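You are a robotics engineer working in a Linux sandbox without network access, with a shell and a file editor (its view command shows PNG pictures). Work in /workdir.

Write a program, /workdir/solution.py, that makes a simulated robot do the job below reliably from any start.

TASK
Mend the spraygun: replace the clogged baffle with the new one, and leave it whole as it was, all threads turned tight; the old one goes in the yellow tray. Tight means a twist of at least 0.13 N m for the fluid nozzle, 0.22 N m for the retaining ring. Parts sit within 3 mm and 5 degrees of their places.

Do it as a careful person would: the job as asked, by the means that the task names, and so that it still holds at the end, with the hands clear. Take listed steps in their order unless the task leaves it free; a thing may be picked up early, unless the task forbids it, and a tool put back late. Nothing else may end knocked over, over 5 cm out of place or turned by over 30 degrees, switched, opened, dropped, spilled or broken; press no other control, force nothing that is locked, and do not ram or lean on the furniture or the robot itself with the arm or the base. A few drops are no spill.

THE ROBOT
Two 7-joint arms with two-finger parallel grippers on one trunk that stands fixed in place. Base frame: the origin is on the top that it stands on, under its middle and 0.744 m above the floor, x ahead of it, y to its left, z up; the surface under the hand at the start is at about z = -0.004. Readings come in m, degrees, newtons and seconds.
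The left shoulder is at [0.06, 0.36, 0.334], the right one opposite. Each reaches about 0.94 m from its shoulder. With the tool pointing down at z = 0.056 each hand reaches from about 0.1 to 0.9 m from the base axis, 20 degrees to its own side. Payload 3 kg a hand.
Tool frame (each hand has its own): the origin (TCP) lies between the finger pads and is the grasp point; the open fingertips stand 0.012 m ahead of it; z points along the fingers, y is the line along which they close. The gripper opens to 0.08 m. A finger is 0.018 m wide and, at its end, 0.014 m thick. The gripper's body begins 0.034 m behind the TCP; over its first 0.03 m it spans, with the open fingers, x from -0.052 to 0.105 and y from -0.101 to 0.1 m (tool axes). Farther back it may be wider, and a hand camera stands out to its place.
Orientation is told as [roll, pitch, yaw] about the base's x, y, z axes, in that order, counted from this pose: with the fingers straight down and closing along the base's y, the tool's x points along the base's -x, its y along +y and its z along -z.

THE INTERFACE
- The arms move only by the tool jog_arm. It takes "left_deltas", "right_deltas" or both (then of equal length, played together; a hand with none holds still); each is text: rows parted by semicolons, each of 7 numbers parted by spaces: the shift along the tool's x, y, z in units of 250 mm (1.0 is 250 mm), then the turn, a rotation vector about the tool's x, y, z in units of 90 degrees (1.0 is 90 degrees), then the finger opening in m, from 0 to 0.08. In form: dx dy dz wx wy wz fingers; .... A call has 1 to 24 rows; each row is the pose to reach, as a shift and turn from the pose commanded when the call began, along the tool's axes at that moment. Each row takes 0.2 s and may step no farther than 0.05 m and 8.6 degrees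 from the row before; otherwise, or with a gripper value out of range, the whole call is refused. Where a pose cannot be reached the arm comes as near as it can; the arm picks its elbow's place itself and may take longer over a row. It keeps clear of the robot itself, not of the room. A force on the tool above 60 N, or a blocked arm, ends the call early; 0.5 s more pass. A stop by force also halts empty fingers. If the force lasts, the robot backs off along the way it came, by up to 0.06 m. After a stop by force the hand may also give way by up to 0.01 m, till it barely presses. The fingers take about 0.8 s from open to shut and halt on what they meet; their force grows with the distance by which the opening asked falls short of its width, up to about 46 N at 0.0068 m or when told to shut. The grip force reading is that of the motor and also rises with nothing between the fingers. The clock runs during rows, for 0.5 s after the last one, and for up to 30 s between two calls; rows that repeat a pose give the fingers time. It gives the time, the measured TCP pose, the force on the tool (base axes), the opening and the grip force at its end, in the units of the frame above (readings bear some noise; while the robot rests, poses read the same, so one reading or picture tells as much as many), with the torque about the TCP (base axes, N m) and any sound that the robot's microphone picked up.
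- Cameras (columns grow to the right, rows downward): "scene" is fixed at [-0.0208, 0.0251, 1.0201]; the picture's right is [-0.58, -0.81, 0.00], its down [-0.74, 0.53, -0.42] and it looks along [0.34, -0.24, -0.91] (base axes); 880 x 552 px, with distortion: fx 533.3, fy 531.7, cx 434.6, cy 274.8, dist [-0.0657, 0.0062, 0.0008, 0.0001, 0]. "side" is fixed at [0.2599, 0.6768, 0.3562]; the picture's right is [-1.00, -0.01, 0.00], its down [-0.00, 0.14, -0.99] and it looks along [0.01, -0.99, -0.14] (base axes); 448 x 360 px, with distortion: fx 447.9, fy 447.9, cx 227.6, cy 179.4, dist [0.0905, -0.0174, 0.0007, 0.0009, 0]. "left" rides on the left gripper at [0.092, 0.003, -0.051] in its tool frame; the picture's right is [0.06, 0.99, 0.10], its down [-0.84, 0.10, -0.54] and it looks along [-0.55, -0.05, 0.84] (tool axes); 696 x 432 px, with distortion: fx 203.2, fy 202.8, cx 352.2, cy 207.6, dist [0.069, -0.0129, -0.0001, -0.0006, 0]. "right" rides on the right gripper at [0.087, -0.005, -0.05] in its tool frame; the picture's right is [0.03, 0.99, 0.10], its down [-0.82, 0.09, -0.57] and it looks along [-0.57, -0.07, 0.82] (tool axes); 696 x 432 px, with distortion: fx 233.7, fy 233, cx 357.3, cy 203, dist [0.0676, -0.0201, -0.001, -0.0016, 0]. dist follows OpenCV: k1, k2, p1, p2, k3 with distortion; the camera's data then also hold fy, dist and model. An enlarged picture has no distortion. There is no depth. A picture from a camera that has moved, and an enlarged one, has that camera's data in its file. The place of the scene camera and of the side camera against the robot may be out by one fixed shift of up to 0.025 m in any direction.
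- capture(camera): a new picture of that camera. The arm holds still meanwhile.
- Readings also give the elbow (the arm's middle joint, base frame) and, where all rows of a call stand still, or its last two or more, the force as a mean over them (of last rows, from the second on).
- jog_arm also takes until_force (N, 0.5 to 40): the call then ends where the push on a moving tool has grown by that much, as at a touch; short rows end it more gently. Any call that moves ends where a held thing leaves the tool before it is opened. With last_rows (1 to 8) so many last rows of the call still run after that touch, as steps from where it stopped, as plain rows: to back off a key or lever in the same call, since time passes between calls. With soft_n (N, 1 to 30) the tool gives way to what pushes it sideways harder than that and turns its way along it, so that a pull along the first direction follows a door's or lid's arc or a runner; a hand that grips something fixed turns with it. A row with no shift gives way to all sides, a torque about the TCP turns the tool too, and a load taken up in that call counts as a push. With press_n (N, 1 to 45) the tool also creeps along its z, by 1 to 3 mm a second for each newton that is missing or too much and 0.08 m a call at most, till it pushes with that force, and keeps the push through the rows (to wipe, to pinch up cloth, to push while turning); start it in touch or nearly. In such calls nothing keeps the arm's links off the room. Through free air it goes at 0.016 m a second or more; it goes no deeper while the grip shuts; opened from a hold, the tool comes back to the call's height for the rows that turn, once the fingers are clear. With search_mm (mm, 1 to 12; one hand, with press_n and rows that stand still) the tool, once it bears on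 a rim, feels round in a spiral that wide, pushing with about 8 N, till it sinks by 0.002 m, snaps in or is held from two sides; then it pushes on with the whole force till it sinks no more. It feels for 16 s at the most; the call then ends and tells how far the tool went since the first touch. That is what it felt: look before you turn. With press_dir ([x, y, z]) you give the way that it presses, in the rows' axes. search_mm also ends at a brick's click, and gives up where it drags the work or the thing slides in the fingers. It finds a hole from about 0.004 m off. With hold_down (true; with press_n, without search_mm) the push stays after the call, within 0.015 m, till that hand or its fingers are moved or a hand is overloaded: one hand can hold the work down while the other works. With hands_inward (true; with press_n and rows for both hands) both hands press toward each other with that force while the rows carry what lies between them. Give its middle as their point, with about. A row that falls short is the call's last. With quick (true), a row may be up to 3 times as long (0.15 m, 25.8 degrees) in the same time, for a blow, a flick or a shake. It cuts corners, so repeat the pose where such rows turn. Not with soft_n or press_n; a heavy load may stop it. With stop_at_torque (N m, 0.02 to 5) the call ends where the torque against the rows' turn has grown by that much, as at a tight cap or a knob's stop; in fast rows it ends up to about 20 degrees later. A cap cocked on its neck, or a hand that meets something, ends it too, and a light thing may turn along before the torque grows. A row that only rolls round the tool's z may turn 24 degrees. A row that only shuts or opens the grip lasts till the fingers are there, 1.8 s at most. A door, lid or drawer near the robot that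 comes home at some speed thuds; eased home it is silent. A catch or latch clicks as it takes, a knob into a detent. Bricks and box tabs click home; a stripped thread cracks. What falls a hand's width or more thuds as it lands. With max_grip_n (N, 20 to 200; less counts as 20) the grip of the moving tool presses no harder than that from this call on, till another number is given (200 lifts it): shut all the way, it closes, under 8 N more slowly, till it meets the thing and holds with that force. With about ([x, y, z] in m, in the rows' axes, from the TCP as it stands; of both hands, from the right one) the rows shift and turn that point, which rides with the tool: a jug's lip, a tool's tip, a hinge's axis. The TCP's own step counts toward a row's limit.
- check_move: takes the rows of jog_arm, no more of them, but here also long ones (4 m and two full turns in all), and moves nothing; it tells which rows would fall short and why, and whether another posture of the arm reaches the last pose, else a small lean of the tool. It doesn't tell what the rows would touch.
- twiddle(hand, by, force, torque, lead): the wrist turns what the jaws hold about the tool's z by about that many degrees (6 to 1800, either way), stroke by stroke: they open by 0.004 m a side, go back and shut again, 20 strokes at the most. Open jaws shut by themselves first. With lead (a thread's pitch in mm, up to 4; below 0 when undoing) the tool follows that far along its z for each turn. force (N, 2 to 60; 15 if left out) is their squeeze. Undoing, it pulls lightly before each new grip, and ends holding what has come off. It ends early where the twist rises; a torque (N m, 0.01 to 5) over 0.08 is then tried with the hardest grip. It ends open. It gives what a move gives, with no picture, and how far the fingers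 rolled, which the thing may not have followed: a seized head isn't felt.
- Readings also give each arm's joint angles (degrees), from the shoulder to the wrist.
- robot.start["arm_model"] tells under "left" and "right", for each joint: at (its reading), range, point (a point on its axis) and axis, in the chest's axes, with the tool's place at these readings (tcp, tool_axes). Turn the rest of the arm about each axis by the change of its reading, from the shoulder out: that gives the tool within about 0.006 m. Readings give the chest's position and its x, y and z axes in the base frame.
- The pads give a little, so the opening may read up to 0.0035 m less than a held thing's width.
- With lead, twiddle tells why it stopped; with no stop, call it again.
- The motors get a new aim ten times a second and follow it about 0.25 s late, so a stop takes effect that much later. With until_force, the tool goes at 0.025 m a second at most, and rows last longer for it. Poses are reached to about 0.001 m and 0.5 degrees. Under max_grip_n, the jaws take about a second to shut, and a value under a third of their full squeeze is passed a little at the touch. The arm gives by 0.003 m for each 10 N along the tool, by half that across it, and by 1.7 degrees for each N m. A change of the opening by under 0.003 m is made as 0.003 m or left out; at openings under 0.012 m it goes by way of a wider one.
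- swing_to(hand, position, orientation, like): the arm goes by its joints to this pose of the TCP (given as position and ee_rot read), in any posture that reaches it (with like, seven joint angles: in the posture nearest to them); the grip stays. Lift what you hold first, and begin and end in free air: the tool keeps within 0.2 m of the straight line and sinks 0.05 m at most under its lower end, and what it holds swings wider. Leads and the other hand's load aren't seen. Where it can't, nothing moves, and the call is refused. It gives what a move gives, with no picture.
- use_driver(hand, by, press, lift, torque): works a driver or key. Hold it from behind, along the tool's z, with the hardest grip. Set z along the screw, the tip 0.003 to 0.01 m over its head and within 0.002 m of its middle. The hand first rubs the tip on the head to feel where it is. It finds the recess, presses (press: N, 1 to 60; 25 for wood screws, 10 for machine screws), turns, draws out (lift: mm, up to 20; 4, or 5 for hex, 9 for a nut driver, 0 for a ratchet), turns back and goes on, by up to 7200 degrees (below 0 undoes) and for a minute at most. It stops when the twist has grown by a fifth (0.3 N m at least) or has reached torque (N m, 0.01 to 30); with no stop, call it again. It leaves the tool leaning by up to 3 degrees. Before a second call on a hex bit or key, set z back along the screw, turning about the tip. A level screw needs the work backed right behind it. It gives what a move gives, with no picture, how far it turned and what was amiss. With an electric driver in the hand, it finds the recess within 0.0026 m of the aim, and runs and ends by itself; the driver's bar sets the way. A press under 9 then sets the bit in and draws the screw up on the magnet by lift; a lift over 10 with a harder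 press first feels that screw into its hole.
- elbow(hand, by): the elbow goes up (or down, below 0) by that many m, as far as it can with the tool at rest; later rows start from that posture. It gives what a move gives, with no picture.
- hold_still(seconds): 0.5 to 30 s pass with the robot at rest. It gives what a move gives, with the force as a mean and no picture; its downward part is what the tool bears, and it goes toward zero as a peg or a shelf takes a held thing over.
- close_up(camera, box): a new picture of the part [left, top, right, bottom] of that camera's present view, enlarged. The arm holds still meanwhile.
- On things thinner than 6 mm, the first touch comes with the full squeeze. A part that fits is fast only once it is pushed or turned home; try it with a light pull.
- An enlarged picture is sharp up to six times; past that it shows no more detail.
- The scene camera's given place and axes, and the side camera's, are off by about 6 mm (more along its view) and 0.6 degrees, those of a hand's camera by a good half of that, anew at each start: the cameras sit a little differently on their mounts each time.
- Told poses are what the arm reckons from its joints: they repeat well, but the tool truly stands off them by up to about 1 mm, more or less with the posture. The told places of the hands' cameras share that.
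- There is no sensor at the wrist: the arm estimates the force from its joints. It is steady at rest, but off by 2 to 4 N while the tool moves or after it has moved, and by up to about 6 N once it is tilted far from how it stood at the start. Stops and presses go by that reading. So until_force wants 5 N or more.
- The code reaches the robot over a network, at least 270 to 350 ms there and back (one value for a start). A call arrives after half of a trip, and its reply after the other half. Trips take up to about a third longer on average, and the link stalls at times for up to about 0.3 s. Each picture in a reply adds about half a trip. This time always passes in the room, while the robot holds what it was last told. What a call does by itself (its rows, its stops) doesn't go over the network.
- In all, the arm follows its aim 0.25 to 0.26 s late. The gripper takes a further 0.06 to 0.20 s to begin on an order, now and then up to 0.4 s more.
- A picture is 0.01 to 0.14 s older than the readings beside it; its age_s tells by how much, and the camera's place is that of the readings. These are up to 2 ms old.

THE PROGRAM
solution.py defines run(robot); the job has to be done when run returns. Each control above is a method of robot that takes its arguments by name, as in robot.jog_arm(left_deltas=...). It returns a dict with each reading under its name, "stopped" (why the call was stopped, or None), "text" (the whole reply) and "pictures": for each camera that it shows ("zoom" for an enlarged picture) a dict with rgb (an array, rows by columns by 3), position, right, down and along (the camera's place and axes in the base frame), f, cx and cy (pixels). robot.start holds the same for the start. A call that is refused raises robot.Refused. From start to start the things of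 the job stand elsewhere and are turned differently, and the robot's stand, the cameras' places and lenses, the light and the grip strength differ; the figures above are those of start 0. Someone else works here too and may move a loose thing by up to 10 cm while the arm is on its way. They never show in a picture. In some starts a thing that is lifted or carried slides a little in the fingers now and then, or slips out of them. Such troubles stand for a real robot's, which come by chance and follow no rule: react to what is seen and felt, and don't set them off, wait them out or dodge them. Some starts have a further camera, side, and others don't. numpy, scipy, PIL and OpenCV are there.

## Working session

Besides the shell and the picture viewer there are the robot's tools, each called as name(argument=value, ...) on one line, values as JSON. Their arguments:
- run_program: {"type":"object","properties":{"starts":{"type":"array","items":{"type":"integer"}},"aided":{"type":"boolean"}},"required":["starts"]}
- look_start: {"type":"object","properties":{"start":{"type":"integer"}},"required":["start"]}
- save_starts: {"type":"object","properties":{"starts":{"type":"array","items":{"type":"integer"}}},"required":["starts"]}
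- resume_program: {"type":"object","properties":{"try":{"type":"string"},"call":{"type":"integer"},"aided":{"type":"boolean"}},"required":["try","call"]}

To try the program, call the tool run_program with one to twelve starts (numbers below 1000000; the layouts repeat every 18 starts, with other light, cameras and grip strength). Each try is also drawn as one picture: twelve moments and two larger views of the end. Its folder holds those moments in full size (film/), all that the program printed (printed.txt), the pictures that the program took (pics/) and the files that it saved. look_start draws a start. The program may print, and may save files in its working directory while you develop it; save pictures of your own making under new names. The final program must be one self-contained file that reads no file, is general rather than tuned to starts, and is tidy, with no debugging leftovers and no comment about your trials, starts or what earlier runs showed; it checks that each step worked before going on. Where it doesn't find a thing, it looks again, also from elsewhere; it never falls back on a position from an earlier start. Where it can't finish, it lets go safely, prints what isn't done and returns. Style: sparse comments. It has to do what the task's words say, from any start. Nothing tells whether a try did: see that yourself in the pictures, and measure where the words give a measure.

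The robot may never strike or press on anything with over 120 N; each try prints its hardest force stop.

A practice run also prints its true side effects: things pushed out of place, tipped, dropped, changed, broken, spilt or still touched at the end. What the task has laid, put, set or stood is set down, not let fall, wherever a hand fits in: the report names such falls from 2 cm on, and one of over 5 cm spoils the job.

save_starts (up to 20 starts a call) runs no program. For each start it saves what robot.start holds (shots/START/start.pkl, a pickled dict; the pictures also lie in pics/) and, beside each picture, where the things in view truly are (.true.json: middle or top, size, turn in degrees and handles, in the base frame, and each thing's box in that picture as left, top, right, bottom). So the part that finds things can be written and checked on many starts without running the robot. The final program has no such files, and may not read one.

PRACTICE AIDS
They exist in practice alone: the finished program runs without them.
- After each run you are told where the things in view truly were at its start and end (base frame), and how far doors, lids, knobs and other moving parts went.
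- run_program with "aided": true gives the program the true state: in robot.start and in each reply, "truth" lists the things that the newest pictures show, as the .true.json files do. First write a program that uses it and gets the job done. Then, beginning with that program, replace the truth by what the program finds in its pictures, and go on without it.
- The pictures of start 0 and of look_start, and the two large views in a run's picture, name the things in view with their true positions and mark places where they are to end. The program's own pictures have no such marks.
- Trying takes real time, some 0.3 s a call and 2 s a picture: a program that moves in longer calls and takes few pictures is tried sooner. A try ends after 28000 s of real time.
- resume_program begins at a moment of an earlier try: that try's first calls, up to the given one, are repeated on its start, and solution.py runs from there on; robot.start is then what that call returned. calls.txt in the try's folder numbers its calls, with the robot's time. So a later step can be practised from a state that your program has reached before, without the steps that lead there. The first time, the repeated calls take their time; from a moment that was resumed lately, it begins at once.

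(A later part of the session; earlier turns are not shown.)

```bash
cd /workdir && ls -la . dev dev/src runs | head -100
```

```text
.:
total 56
drwxr-xr-x  7 agent agent  4096 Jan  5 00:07 .
drwxr-xr-x 22 root  root   4096 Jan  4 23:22 ..
drwxr-xr-x  4 agent agent  4096 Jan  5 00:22 dev
drwxr-xr-x  2 agent agent  4096 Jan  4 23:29 pics
drwxr-xr-x 29 agent agent  4096 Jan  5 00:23 runs
drwxr-xr-x 38 agent agent  4096 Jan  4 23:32 shots
-rw-r--r--  1 agent agent 22760 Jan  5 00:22 solution.py
drwxr-xr-x  3 agent agent  4096 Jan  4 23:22 start0

dev:
total 60
drwxr-xr-x 4 agent agent  4096 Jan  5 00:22 .
drwxr-xr-x 7 agent agent  4096 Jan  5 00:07 ..
drwxr-xr-x 2 agent agent  4096 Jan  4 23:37 __pycache__
-rw-r--r-- 1 agent agent   416 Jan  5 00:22 build.py
-rw-r--r-- 1 agent agent  1963 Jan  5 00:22 collect1.py
-rw-r--r-- 1 agent agent  3119 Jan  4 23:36 lib.py
-rw-r--r-- 1 agent agent   868 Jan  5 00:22 logger.py
-rw-r--r-- 1 agent agent   620 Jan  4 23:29 mont.py
-rwxr-xr-x 1 agent agent   277 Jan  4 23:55 pr.sh
-rw-r--r-- 1 agent agent 19925 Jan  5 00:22 sol.py
drwxr-xr-x 2 agent agent  4096 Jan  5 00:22 src

dev/src:
total 32
drwxr-xr-x 2 agent agent  4096 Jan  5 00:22 .
drwxr-xr-x 4 agent agent  4096 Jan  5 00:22 ..
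-rw-r--r-- 1 agent agent  5706 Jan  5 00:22 a_geometry.py
-rw-r--r-- 1 agent agent 14221 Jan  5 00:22 d_arm.py

runs:
total 116
drwxr-xr-x 29 agent agent 4096 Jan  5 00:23 .
drwxr-xr-x  7 agent agent 4096 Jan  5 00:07 ..
drwxr-xr-x  4 agent agent 4096 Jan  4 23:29 002_start0
drwxr-xr-x  4 agent agent 4096 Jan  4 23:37 004_start0
drwxr-xr-x  4 agent agent 4096 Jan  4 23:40 005_start0
drwxr-xr-x  4 agent agent 4096 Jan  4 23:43 006_start0
drwxr-xr-x  4 agent agent 4096 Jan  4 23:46 007_start0
drwxr-xr-x  4 agent agent 4096 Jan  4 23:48 008_start0
drwxr-xr-x  4 agent agent 4096 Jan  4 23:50 009_start0
drwxr-xr-x  4 agent agent 4096 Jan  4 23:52 010_start0
drwxr-xr-x  4 agent agent 4096 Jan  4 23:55 011_start0
drwxr-xr-x  4 agent agent 4096 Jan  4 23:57 012_start0
drwxr-xr-x  4 agent agent 4096 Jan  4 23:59 013_start0
drwxr-xr-x  4 agent agent 4096 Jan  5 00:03 014_start0
drwxr-xr-x  4 agent agent 4096 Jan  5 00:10 015_start0
drwxr-xr-x  4 agent agent 4096 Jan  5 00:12 016_start0
drwxr-xr-x  4 agent agent 4096 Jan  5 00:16 017_start0
drwxr-xr-x  4 agent agent 4096 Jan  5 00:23 018_start36
drwxr-xr-x  4 agent agent 4096 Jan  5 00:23 018_start37
drwxr-xr-x  4 agent agent 4096 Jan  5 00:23 018_start38
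drwxr-xr-x  4 agent agent 4096 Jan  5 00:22 018_start39
drwxr-xr-x  4 agent agent 4096 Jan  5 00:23 018_start40
drwxr-xr-x  4 agent agent 4096 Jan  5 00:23 018_start41
drwxr-xr-x  4 agent agent 4096 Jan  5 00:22 018_start42
drwxr-xr-x  4 agent agent 4096 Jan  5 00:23 018_start43
drwxr-xr-x  4 agent agent 4096 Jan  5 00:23 018_start44
drwxr-xr-x  4 agent agent 4096 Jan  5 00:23 018_start45
drwxr-xr-x  4 agent agent 4096 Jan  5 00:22 018_start46
drwxr-xr-x  4 agent agent 4096 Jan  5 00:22 018_start47
```

```bash
cd /workdir && cat dev/src/a_geometry.py dev/src/d_arm.py
```

```text
"""Mend the spray gun: strip its head, swap the baffle, and build the head up again.

A hand pose is (x, y, z, yaw, tilt): the jaws always close level, and tilt leans the hand about them.
"""
import itertools

import cv2
import numpy as np
from scipy import ndimage, optimize
from scipy.spatial.transform import Rotation

MM = 0.001
X_AXIS, Y_AXIS, UP = np.eye(3)
FINGERS_DOWN = np.diag([-1.0, 1.0, -1.0])


class Trouble(Exception):
    """A step did not work."""


class Dropped(Trouble):
    """The held part has left the fingers."""


# ---------------------------------------------------------------- geometry

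def unit(v):
    return v / np.maximum(np.linalg.norm(v, axis=-1, keepdims=True), 1e-12)


def wrap(degrees, period=360.0):
    return (degrees + period / 2) % period - period / 2


def heading(degrees):
    return np.array([np.cos(np.radians(degrees)), np.sin(np.radians(degrees)), 0.0])


def bearing(v):
    return np.degrees(np.arctan2(v[1], v[0]))


def level_gap(a, b):
    return np.hypot(a[0] - b[0], a[1] - b[1])


def turn(vector_degrees):
    return cv2.Rodrigues(np.radians(np.asarray(vector_degrees, float)))[0]


def turn_vector(matrix):
    return Rotation.from_matrix(matrix).as_rotvec(degrees=True)


def make_pose(point, yaw, tilt=0.0):
    return np.array([*point, yaw, tilt], float)


def tool_axes(pose):
    return turn(UP * pose[3]) @ FINGERS_DOWN @ turn(Y_AXIS * pose[4])


def shifted(pose, shift):
    return make_pose(pose[:3] + shift, *pose[3:])


def at_height(pose, z):
    return shifted(pose, UP * (z - pose[2]))


def grid(*ranges):
    return np.stack(np.meshgrid(*ranges, indexing="ij"), -1).reshape(-1, len(ranges))


def along_edges(corners, spacing, closed=True):
    """Points along a polygon's sides, and the sides' directions there."""
    corners = np.asarray(corners, float)
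    ends = np.roll(corners, -1, axis=0)
    points, tangents = [], []
    for a, b in list(zip(corners, ends))[:None if closed else -1]:
        n = max(2, round(np.linalg.norm(b - a) / spacing))
        points.append(a + np.outer((np.arange(n) + 0.5) / n, b - a))
        tangents.append(np.tile(unit(b - a), (n, 1)))
    return np.vstack(points), np.vstack(tangents)


class View:
    """A picture with its camera; the columns of axes are right, down and along."""

    def __init__(self, rgb, origin, axes, focal, centre, dist=None, grey=None):
        self.rgb, self.origin, self.axes = rgb, origin, axes
        self.focal, self.centre, self.dist, self.grey = np.asarray(focal), np.asarray(centre), dist, grey

    @classmethod
    def of(cls, pic):
        axes = Rotation.from_matrix(np.column_stack([pic["right"], pic["down"], pic["along"]])).as_matrix()
        dist = np.array(pic["dist"], float) if pic.get("dist") is not None else None
        return cls(np.asarray(pic["rgb"]), np.array(pic["position"], float), axes,
                   (pic["f"], pic.get("fy", pic["f"])), (pic["cx"], pic["cy"]), dist)

    def placed(self, origin, axes):
        return View(self.rgb, origin, axes, self.focal, self.centre, self.dist, self.grey)

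    @property
    def size(self):
        return np.array(self.rgb.shape[1::-1])

    def project(self, points):
        local = (np.asarray(points) - self.origin) @ self.axes
        depth = np.maximum(local[..., 2], 1e-4)
        x, y = local[..., 0] / depth, local[..., 1] / depth
        if self.dist is not None:
            k1, k2, p1, p2, k3 = self.dist
            x, y = np.clip(x, -9, 9), np.clip(y, -9, 9)
            r2 = np.minimum(x * x + y * y, 3.5)
            gain = 1 + r2 * (k1 + r2 * (k2 + r2 * k3))
            x, y = (x * gain + 2 * p1 * x * y + p2 * (r2 + 2 * x * x),
                    y * gain + p1 * (r2 + 2 * y * y) + 2 * p2 * x * y)
        return np.stack([x, y], -1) * self.focal + self.centre

    def shows(self, points, border=0):
        uv = self.project(points)
        return np.all((uv >= border) & (uv <= self.size - 1 - border), axis=-1)

    def ray(self, uv):
        xy = (np.asarray(uv, float) - self.centre) / self.focal
        if self.dist is not None:
            xy = cv2.undistortPoints(xy.reshape(1, 1, 2), np.eye(3), self.dist).ravel()
        return unit(self.axes @ [*xy, 1.0])

    def on_level(self, uv, z):
        ray = self.ray(uv)
        return self.origin + ray * (z - self.origin[2]) / min(ray[2], -1e-3)

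    def range_to(self, point):
        return np.linalg.norm(point - self.origin)

    def sample(self, points, image=None, border=cv2.BORDER_CONSTANT):
        """Values of the picture (or of an image like it) at a rows x columns array of points."""
        uv = np.clip(self.project(points), -99, 9999).astype(np.float32)
        return cv2.remap(self.rgb if image is None else image, uv, None, cv2.INTER_LINEAR, borderMode=border)

    def facing(self, point, half, pixel):
        """The same sight by an ideal camera aimed at the point, with pixels of a given size there."""
        n = 2 * round(half / pixel)
        along = unit(point - self.origin)
        right = unit(np.cross(self.axes[:, 1], along))
        down = np.cross(along, right)
        steps = (np.arange(n) - (n - 1) / 2) * pixel
        plane = point + steps[None, :, None] * right + steps[:, None, None] * down
        shrink = np.linalg.norm(self.project(point + right * pixel) - self.project(point))
        image = self.rgb.astype(np.float32)
        if shrink > 1.2:
            image = cv2.GaussianBlur(image, (0, 0), 0.4 * min(shrink, 12))
        return View(self.sample(plane, image, cv2.BORDER_REPLICATE), self.origin,
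                    np.column_stack([right, down, along]), [self.range_to(point) / pixel] * 2,
                    [(n - 1) / 2] * 2, grey=self.grey)


# ---------------------------------------------------------------- the robot

class Solid:
    """An obstacle: a box whose upright corners may be rounded, or only the wall of such a box."""

    def __init__(self, centre, half, axes=None, corner=0.0, wall=None):
        self.centre, self.half = np.array(centre, float), np.array(half, float)
        self.axes = np.eye(3) if axes is None else axes
        self.corner, self.wall = corner, wall

    @classmethod
    def between(cls, low, high, origin=(0, 0, 0), axes=None, scale=1.0, corner=0.0, wall=None):
        low, high = np.array(low) * scale, np.array(high) * scale
        axes = np.eye(3) if axes is None else axes
        return cls(origin + axes @ (low + high) / 2, (high - low) / 2, axes, corner * scale, wall)

    @classmethod
    def post(cls, foot, radius, height, axes=None):
        return cls.between((-radius, -radius, 0), (radius, radius, height), foot, axes, corner=radius)

    def distance(self, points):
        out = np.abs((points - self.centre) @ self.axes) - self.half
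        a, b, up = out[..., 0] + self.corner, out[..., 1] + self.corner, out[..., 2]
        side = np.hypot(np.maximum(a, 0), np.maximum(b, 0)) + np.minimum(np.maximum(a, b), 0) - self.corner
        if self.wall:
            side = np.abs(side + self.wall / 2) - self.wall / 2
        return np.hypot(np.maximum(side, 0), np.maximum(up, 0)) + np.minimum(np.maximum(side, up), 0)


def box_skin(low, high, spacing):
    points = grid(*(np.linspace(a, b, 2 + int((b - a) / spacing)) for a, b in zip(low, high)))
    return points[np.any(np.isclose(points, low) | np.isclose(points, high), axis=1)] * MM


FULL_OPENING = 0.08
PAD_MIDDLE, PAD_HALF_LENGTH, PAD_HALF_WIDTH = 0.0035, 0.0085, 0.009
FINGER_SKIN = np.vstack([box_skin((-9, 0, -5), (9, 14, 12), 5), box_skin((-10, 8, -20), (10, 22, -10), 8),
                         box_skin((-11, 12, -36), (11, 27, -22), 8)])
HAND_SKIN = np.vstack([box_skin((-23, -101, -62), (23, 101, -35), 14),
                       box_skin((-32, -103, -106), (32, 103, -66), 20),
                       box_skin((-45, -106, -156), (45, 96, -110), 24),
                       box_skin((-53, -22, -88), (-30, 22, -47), 14),
                       box_skin((72, -22, -92), (113, 22, -47), 14),
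                       box_skin((45, -8, -100), (60, 8, -80), 20)])
MAST = [Solid.post((0, 0, -0.02), 0.056, 0.1),
        Solid.between((-0.115, -0.036, 0.07), (0.07, 0.036, 0.125)),
        Solid.post((0, 0, 0.1), 0.025, 1.0, turn(Y_AXIS * -10))]
PEDESTALS = [solid for y in (0.36, -0.36) for solid in (
    Solid.between((-0.1, y - 0.095, -0.02), (0.135, y + 0.095, 0.06), corner=0.05),
    Solid.between((-0.085, y - 0.075, 0.0), (0.13, y + 0.075, 0.15), corner=0.06),
    Solid.post((0.06, y, 0.15), 0.07, 0.1), Solid.post((0.06, y, 0.25), 0.09, 0.16))]
FOOTPLATES = [Solid.between((-0.102, y - 0.097, -0.02), (0.162, y + 0.097, 0.003)) for y in (0.36, -0.36)]


def finger_skin(opening):
    one = FINGER_SKIN + Y_AXIS * opening / 2
    return np.vstack([one, one * [1, -1, 1]])


class Chain:
    """An arm's kinematics."""

    def __init__(self, model, chest, sign):
        self.sign = sign
        self.at, self.limits = np.array(model["at"]), np.array(model["range"])
        self.points, self.axes = np.array(model["point"]) + chest, unit(np.array(model["axis"]))
        self.tcp, self.tool = np.array(model["tcp"]) + chest, np.array(model["tool_axes"]).T

    def forward(self, q):
        """Joint points, joint axes, the TCP and the tool's axes."""
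        rotation, shift = np.eye(3), np.zeros(3)
        points, axes = np.empty((7, 3)), np.empty((7, 3))
        for i in range(7):
            points[i], axes[i] = rotation @ self.points[i] + shift, rotation @ self.axes[i]
            step = turn(axes[i] * (q[i] - self.at[i]))
            rotation, shift = step @ rotation, step @ (shift - points[i]) + points[i]
        return points, axes, rotation @ self.tcp + shift, rotation @ self.tool

    def easy_yaw(self, point):
        """The yaw that leaves the wrist in the middle of its range."""
        return bearing(point[:3] - self.points[0]) + self.sign * self.limits[6].mean()

    def solve(self, pose):
        """Joint angles for a pose with the elbow high, or None if it is out of reach."""
        azimuth = bearing(pose[:3] - self.points[0])
        q = np.array([-self.sign * azimuth, 10, 0, 130, 0, 40, self.sign * (pose[3] - azimuth)])
        goal = tool_axes(pose)
        ease = np.array([1, 1, 0.3, 1, 0.5, 1, 1])
        for _ in range(30):
            points, axes, tcp, tool = self.forward(q)
            error = np.r_[pose[:3] - tcp, 0.2 * cv2.Rodrigues(goal @ tool.T)[0].ravel()]
            if np.linalg.norm(error) < 0.001:
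                return q
            jacobian = np.vstack([np.cross(axes, tcp - points).T, 0.2 * axes.T]) * ease
            step = np.degrees(ease * (jacobian.T @ np.linalg.solve(jacobian @ jacobian.T + 1e-4 * np.eye(6), error)))
            q = np.clip(q + step / max(1, np.abs(step).max() / 25), self.limits[:, 0] + 2, self.limits[:, 1] - 2)
        return None

    def balls(self, q):
        """Centres and radii of balls that cover the wrist and the forearm."""
        points, axes, tcp, tool = self.forward(q)
        wrist, elbow = points[5], points[3]
        centres = [tcp - tool[:, 2] * 0.19, tcp - tool[:, 2] * 0.26, wrist]
        centres += [wrist + axes[5] * side * 0.065 for side in (-1, 1)]
        centres += [wrist + (elbow - wrist) * share for share in (0.25, 0.5, 0.75, 1.0)]
        return np.array(centres), np.array([0.055, 0.055, 0.062, 0.058, 0.058, 0.085, 0.08, 0.08, 0.09])


class Camera:
    """A camera, with a correction (in its own axes) of the place that is told for it."""

    def __init__(self, robot, name):
        self.robot, self.name = robot, name
        self.first = View.of(robot.start["pictures"][name])
        self.shift, self.twist = np.zeros(3), np.zeros(3)
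        self.grey = None

    def corrected(self, view):
        view = view.placed(view.origin + view.axes @ self.shift, view.axes @ turn(self.twist))
        view.grey = self.grey
        return view

    def told(self):
        return self.first

    def capture(self):
        return self.corrected(View.of(self.robot.capture(camera=self.name)["pictures"][self.name]))

    def told_close_up(self, point, half):
        view = self.corrected(self.told())
        if not view.shows(point, 3):
            return None
        along = unit(point - view.origin)
        across = unit(np.cross(along, view.axes[:, :2].T))
        uv = view.project(point + half * np.vstack([across, -across]))
        low = np.clip(np.floor(uv.min(0)), 0, view.size - 17)
        high = np.clip(np.ceil(uv.max(0)), low + 16, view.size)
        box = [int(v) for v in (*low, *high)]
        return View.of(self.robot.close_up(camera=self.name, box=box)["pictures"]["zoom"])

    def close_up(self, point, half):
        """An enlarged view of what lies round a point, or None if that is out of sight."""
        view = self.told_close_up(point, half)
        return view and self.corrected(view)


class HandCamera(Camera):
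    def __init__(self, robot, arm):
        super().__init__(robot, arm.side)
        self.arm = arm
        self.mount_point = arm.axes.T @ (self.first.origin - arm.point)
        self.mount_axes = arm.axes.T @ self.first.axes

    def told_at(self, point, axes):
        return self.first.placed(point + axes @ self.mount_point, axes @ self.mount_axes)

    def told(self):
        return self.told_at(self.arm.point, self.arm.axes)

    def tool_of(self, view, corrected=True):
        """The tool's point and axes when a view was taken."""
        shift, twist = (self.shift, self.twist) if corrected else np.zeros((2, 3))
        told_axes = view.axes @ turn(twist).T
        axes = told_axes @ self.mount_axes.T
        return view.origin - told_axes @ shift - axes @ self.mount_point, axes


class Arm:
    """One arm. Rows count from the commanded pose, so an estimate of that is kept as the aim."""

    GRIP_N, TOUCH_N = 35, 7

    def __init__(self, robot, side, readings):
        self.robot, self.side, self.readings = robot, side, readings
        self.sign = 1 if side == "left" else -1
        self.chain = Chain(robot.start["arm_model"][side], np.array(robot.start["chest position"]), self.sign)
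        self.camera = HandCamera(robot, self)
        self.aim_point, self.aim_axes = self.point, self.axes
        self.opening = FULL_OPENING
        self.load = None

    def read(self, name):
        return np.array(self.readings[f"{self.side}_{name}"], float)

    @property
    def point(self):
        return self.read("position")

    @property
    def axes(self):
        return Rotation.from_euler("xyz", self.read("ee_rot"), degrees=True).as_matrix() @ FINGERS_DOWN

    @property
    def width(self):
        return float(self.read("grip_width"))

    @property
    def pose(self):
        axes = self.aim_axes
        tilt = np.degrees(np.arctan2(axes[2, 0], -axes[2, 2]))
        return self.unwound(make_pose(self.aim_point, bearing(axes[:, 1]) - 90, tilt))

    def unwound(self, pose):
        easy = self.chain.easy_yaw(pose)
        return make_pose(pose[:3], easy + wrap(pose[3] - easy), pose[4])

    def take_in(self, reply, trust):
        """Keeps a reply's readings, and draws the aim toward the measured pose by the share trust."""
        self.readings.update({k: v for k, v in reply.items() if k.startswith(("left_", "right_"))})
        miss, twist = self.point - self.aim_point, turn_vector(self.axes @ self.aim_axes.T)
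        if reply["stopped"] or np.linalg.norm(miss) > 0.003 or np.linalg.norm(twist) > 1.5:
            trust = 1.0
        self.aim_point, self.aim_axes = self.aim_point + trust * miss, turn(trust * twist) @ self.aim_axes
        if self.load and ("left the tool" in (reply["stopped"] or "") or self.width < 0.5 * self.load.width):
            raise Dropped(f"the {self.load.part.name} slipped out of the fingers")
        return reply["stopped"]

    def rows(self, poses):
        rows = []
        for pose in poses:
            shift = self.aim_axes.T @ (pose[:3] - self.aim_point) / 0.25
            twist = turn_vector(self.aim_axes.T @ tool_axes(pose)) / 90
            rows.append(" ".join(f"{v:.6f}" for v in (*shift, *twist, self.opening)))
        return {f"{self.side}_deltas": "; ".join(rows)}

    @staticmethod
    def steps(waypoints, stride, swing=7.5):
        poses = []
        for a, b in zip(waypoints, waypoints[1:]):
            n = int(np.ceil(max(np.linalg.norm(b[:3] - a[:3]) / stride, np.linalg.norm(b[3:] - a[3:]) / swing, 1)))
            poses += [a + (b - a) * (i + 1) / n for i in range(n)]
        return poses

    def follow(self, waypoints, stride=0.04, swing=7.5, trust=0.5, **options):
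        """Goes through the waypoints; gives the reason if it was stopped."""
        poses = self.steps([self.pose, *waypoints], stride, swing)
        while poses:
            batch = (self.steps([self.pose, poses[0]], max(stride, 0.01) * 1.15, swing * 1.03) + poses[1:])
            batch, poses = batch[:24], batch[24:]
            reply = self.robot.jog_arm(**self.rows(batch), **options)
            self.aim_point, self.aim_axes = batch[-1][:3], tool_axes(batch[-1])
            stopped = self.take_in(reply, trust)
            if stopped:
                return stopped
            if np.linalg.norm(self.point - batch[-1][:3]) > 0.01:
                return "the pose is out of reach"
        return None

    def move(self, *waypoints, stride=0.04):
        stopped = self.follow(waypoints, stride)
        if stopped:
            raise Trouble(f"the {self.side} arm was stopped: {stopped}")

    def settle(self, pose):
        for _ in range(3):
            if np.linalg.norm(self.point - pose[:3]) < 0.6 * MM:
                return
            self.move(pose, stride=0.01)

    def feel(self, pose, stride=0.002, force=TOUCH_N):
        """Creeps toward a pose; tells whether it touched something on the way."""
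        return bool(self.follow([pose], stride, trust=0.2, until_force=force))

    def stand(self, rows=1, **options):
        text = "; ".join([f"0 0 0 0 0 0 {self.opening:.4f}"] * rows)
        reply = self.robot.jog_arm(**{f"{self.side}_deltas": text}, **options)
        self.take_in(reply, float("press_n" in options))
        return reply

    def open(self, opening=FULL_OPENING):
        self.load, self.opening = None, min(opening, FULL_OPENING)
        for _ in range(3):
            self.stand()
            if abs(self.width - self.opening) < 0.0035:
                return

    def shut(self, force=GRIP_N):
        self.opening = 0.0
        for _ in range(3):
            self.stand(2, max_grip_n=force)
            if self.read("grip_force") > 0.4 * force:
                break
        return self.width

    def can_follow(self, waypoints):
        """Asks the robot whether a way is in reach and clear of its own body."""
        poses = self.steps([self.pose, *waypoints], 1.0, 80)
        try:
            return "every row is in reach" in self.robot.check_move(**self.rows(poses[:24]))["text"]
        except self.robot.Refused:
            return False

    def straighten(self):
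        """Brings the elbow back over the arm; the tool has to be high."""
        pose = self.pose
        q = self.chain.solve(pose)
        if q is None:
            return
        angles = Rotation.from_matrix(tool_axes(pose) @ FINGERS_DOWN).as_euler("xyz", degrees=True)
        try:
            reply = self.robot.swing_to(hand=self.side, position=pose[:3].tolist(), orientation=angles.tolist(),
                                        like=q.tolist())
        except self.robot.Refused:
            return
        self.aim_point, self.aim_axes = pose[:3], tool_axes(pose)
        self.take_in(reply, 0.0)

    def twiddle(self, **order):
        self.load = None
        reply = self.robot.twiddle(hand=self.side, **order)
        self.take_in(reply, 1.0)
        self.opening = 0.0 if self.read("grip_force") > 5 else min(self.width, FULL_OPENING)
        return abs(float(reply.get("fingers rolled", 0.0))), reply["stopped"] or ""
```

```bash
cd /workdir && cat dev/build.py dev/logger.py dev/collect1.py dev/mont.py dev/pr.sh
```

```text
import glob,sys
src=''.join(open(f).read() for f in sorted(glob.glob('/workdir/dev/src/*.py'))).rstrip()+'\n'
open('/workdir/dev/sol.py','w').write(src)
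if len(sys.argv)>1:
    extra='' if sys.argv[1]=='final' else '\n\n'+open('/workdir/dev/logger.py').read()+''.join('\n\n'+open(f).read() for f in sys.argv[1:] if f!='log')
    open('/workdir/solution.py','w').write(src+extra)
print(len(src.splitlines()),'lines')
import pickle as _pickle, traceback as _tb
class _Logged:
    def __init__(s,robot):
        s._r=robot; s.start=robot.start; s.Refused=robot.Refused; s.n=0; s.f=open('log.pkl','wb'); s._put('start',{},robot.start)
    def _put(s,name,kw,r):
        if isinstance(r,dict):
            r=dict(r); r['pictures']={c:{**p,'rgb':cv2.imencode('.png',p['rgb'])[1]} for c,p in r.get('pictures',{}).items()}
        _pickle.dump((name,kw,r),s.f); s.f.flush()
    def note(s,tag,**kw): s._put('note',kw,tag)
    def __getattr__(s,name):
        def call(**kw):
            s.n+=1
            try: r=getattr(s._r,name)(**kw)
            except s.Refused as e:
                s._put(name,kw,'REFUSED '+str(e)); print('REFUSED',name,e); raise
            s._put(name,kw,r); s.last=r; return r
        return call
_run=globals().get('run')
def run(robot):
    _run(_Logged(robot))
def run(robot):
    robot=_Logged(robot); rd=dict(robot.start)
    T={}
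    for t in robot.start['truth']: T.setdefault(t['name'],t)
    arms=[Arm(robot,s,rd) for s in ('left','right')]
    def look(a): return a.unwound(make_pose((0.40,a.sign*0.40,0.45),-a.sign*100,12))
    for a in sorted(arms,key=lambda a:-a.sign*a.point[1]):
        a.move(at_height(a.pose,0.45),look(a))
    robot.note('survey')
    for c in robot.start['pictures']: robot.capture(camera=c)
    top=np.array(T['retaining ring']['centre']); top[2]=T['retaining ring']['foot_top_z'][1]
    sc=Camera(robot,'scene')
    robot.note('scene head'); sc.close_up(top+[0,0.02,0],0.06)
    robot.note('scene baffle'); sc.close_up(np.array(T['baffle']['centre'])+[0,0.02,0],0.06)
    for a in arms:
        for s in (-1,1):
            robot.note('finger',side=a.side,s=s); a.camera.close_up(a.point+a.axes@[0.005,s*0.046,0],0.022)
        robot.note('far head',side=a.side); a.camera.close_up(top,0.06)
        robot.note('far baffle',side=a.side); a.camera.close_up(np.array(T['baffle']['centre']),0.05)
    for a in arms:
        e=a.chain.easy_yaw(top)
        p=make_pose(top+[0,0,0.065],e)
        ok=[d for d in range(-150,151,30) if a.can_follow([at_height(make_pose(p[:3],e+d),0.36),make_pose(top-[0,0,0.005],e+d)])]
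        print(a.side,round(e),ok)
        if not ok: continue
        first=True
        for want in (-100,0,100):
            d=min(ok,key=lambda d:abs(d-want)); p=make_pose(p[:3],e+d)
            way=[at_height(p,0.36),p] if first else [p]
            first=False
            if not a.can_follow(way): print('cannot',d); continue
            a.move(*way)
            robot.note('head',side=a.side); a.camera.close_up(top+[0,0,0.003],0.036)
            if want==0: robot.note('wide',side=a.side); a.camera.capture()
        print(a.read('joint angles'),np.round(a.chain.solve(p)) if a.chain.solve(p) is not None else None)
        a.follow([at_height(a.pose,0.36),look(a)])
import cv2,sys,numpy as np
# usage: mont.py out cols width files...
out=sys.argv[1]; cols=int(sys.argv[2]); w=int(sys.argv[3]); fs=sys.argv[4:]
ims=[]
for f in fs:
    im=cv2.imread(f); h=int(im.shape[0]*w/im.shape[1]); im=cv2.resize(im,(w,h),interpolation=cv2.INTER_AREA)
    cv2.putText(im,'/'.join(f.replace('/pics','').split('/')[-2:])[:-4],(3,12),0,0.4,(0,0,255),1); ims.append(im)
H=max(i.shape[0] for i in ims)
ims=[np.pad(i,((0,H-i.shape[0]),(0,0),(0,0))) for i in ims]
while len(ims)%cols: ims.append(np.zeros_like(ims[0]))
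cv2.imwrite(out,np.vstack([np.hstack(ims[i:i+cols]) for i in range(0,len(ims),cols)]))
#!/bin/bash
sed -E "s/\| (left|right) joints allow[^|]*//; s/\| mean force[^|]*//; s/the force on the tool changed by as much as was asked; the commanded pose now lies on the row's line, as far along as the tool got/TOUCH/; s/time_s: //; s/position/p/; s/joint angles/q/" "$@"
```

```bash
cd /workdir && sed -i "s/robot.note('finger',side=a.side,s=s)/robot.note('finger',side=a.side,k=s)/" dev/collect1.py && python3 dev/build.py dev/collect1.py && rm -rf runs/018_*
```

```text
472 lines
```

run_program(starts=[36], aided=true)

```text
start 36: the program ran to its end; ended at 56 s after 60 calls; force stops 0; side effects: none; picture: runs/019_start36/film.png
truly, at the start (base frame, m): baffle middle [0.107, -0.232, 0.002], turned -63.0 degrees; air cap middle [0.299, 0.026, 0.159], turned -87.0 degrees; retaining ring middle [0.299, 0.026, 0.138], turned -87.0 degrees; yellow tray top [0.174, -0.162, 0.0], turned 98.0 degrees; leaflet middle [0.584, -0.147, 0.135], turned -100.0 degrees; cleaner tin middle [0.653, 0.422, 0.056], turned -46.0 degrees
truly, at the end (base frame, m): baffle middle [0.107, -0.232, 0.002], turned -63.0 degrees; air cap middle [0.299, 0.026, 0.159], turned -87.0 degrees; fluid nozzle middle [0.299, 0.026, 0.15], turned 149.0 degrees; retaining ring middle [0.299, 0.026, 0.138], turned -87.0 degrees; yellow tray top [0.174, -0.162, 0.0], turned 98.0 degrees
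left -99 [-150, -120, -90, -60, -30, 0, 30, 60, 90, 120, 150]
[ 35.6 -13.5  19.5 152.2   6.6  40.7  40.3] [ 54. -13.  -0. 152.  -0.  41.  45.]
right 103 [-150, -120, -90, -60, -30, 0, 30, 60, 90, 120, 150]
[  25.8   -6.7   32.7  144.3    5.1   41.4 -138.6] [  58.   -6.   -0.  144.   -0.   41. -135.]
```

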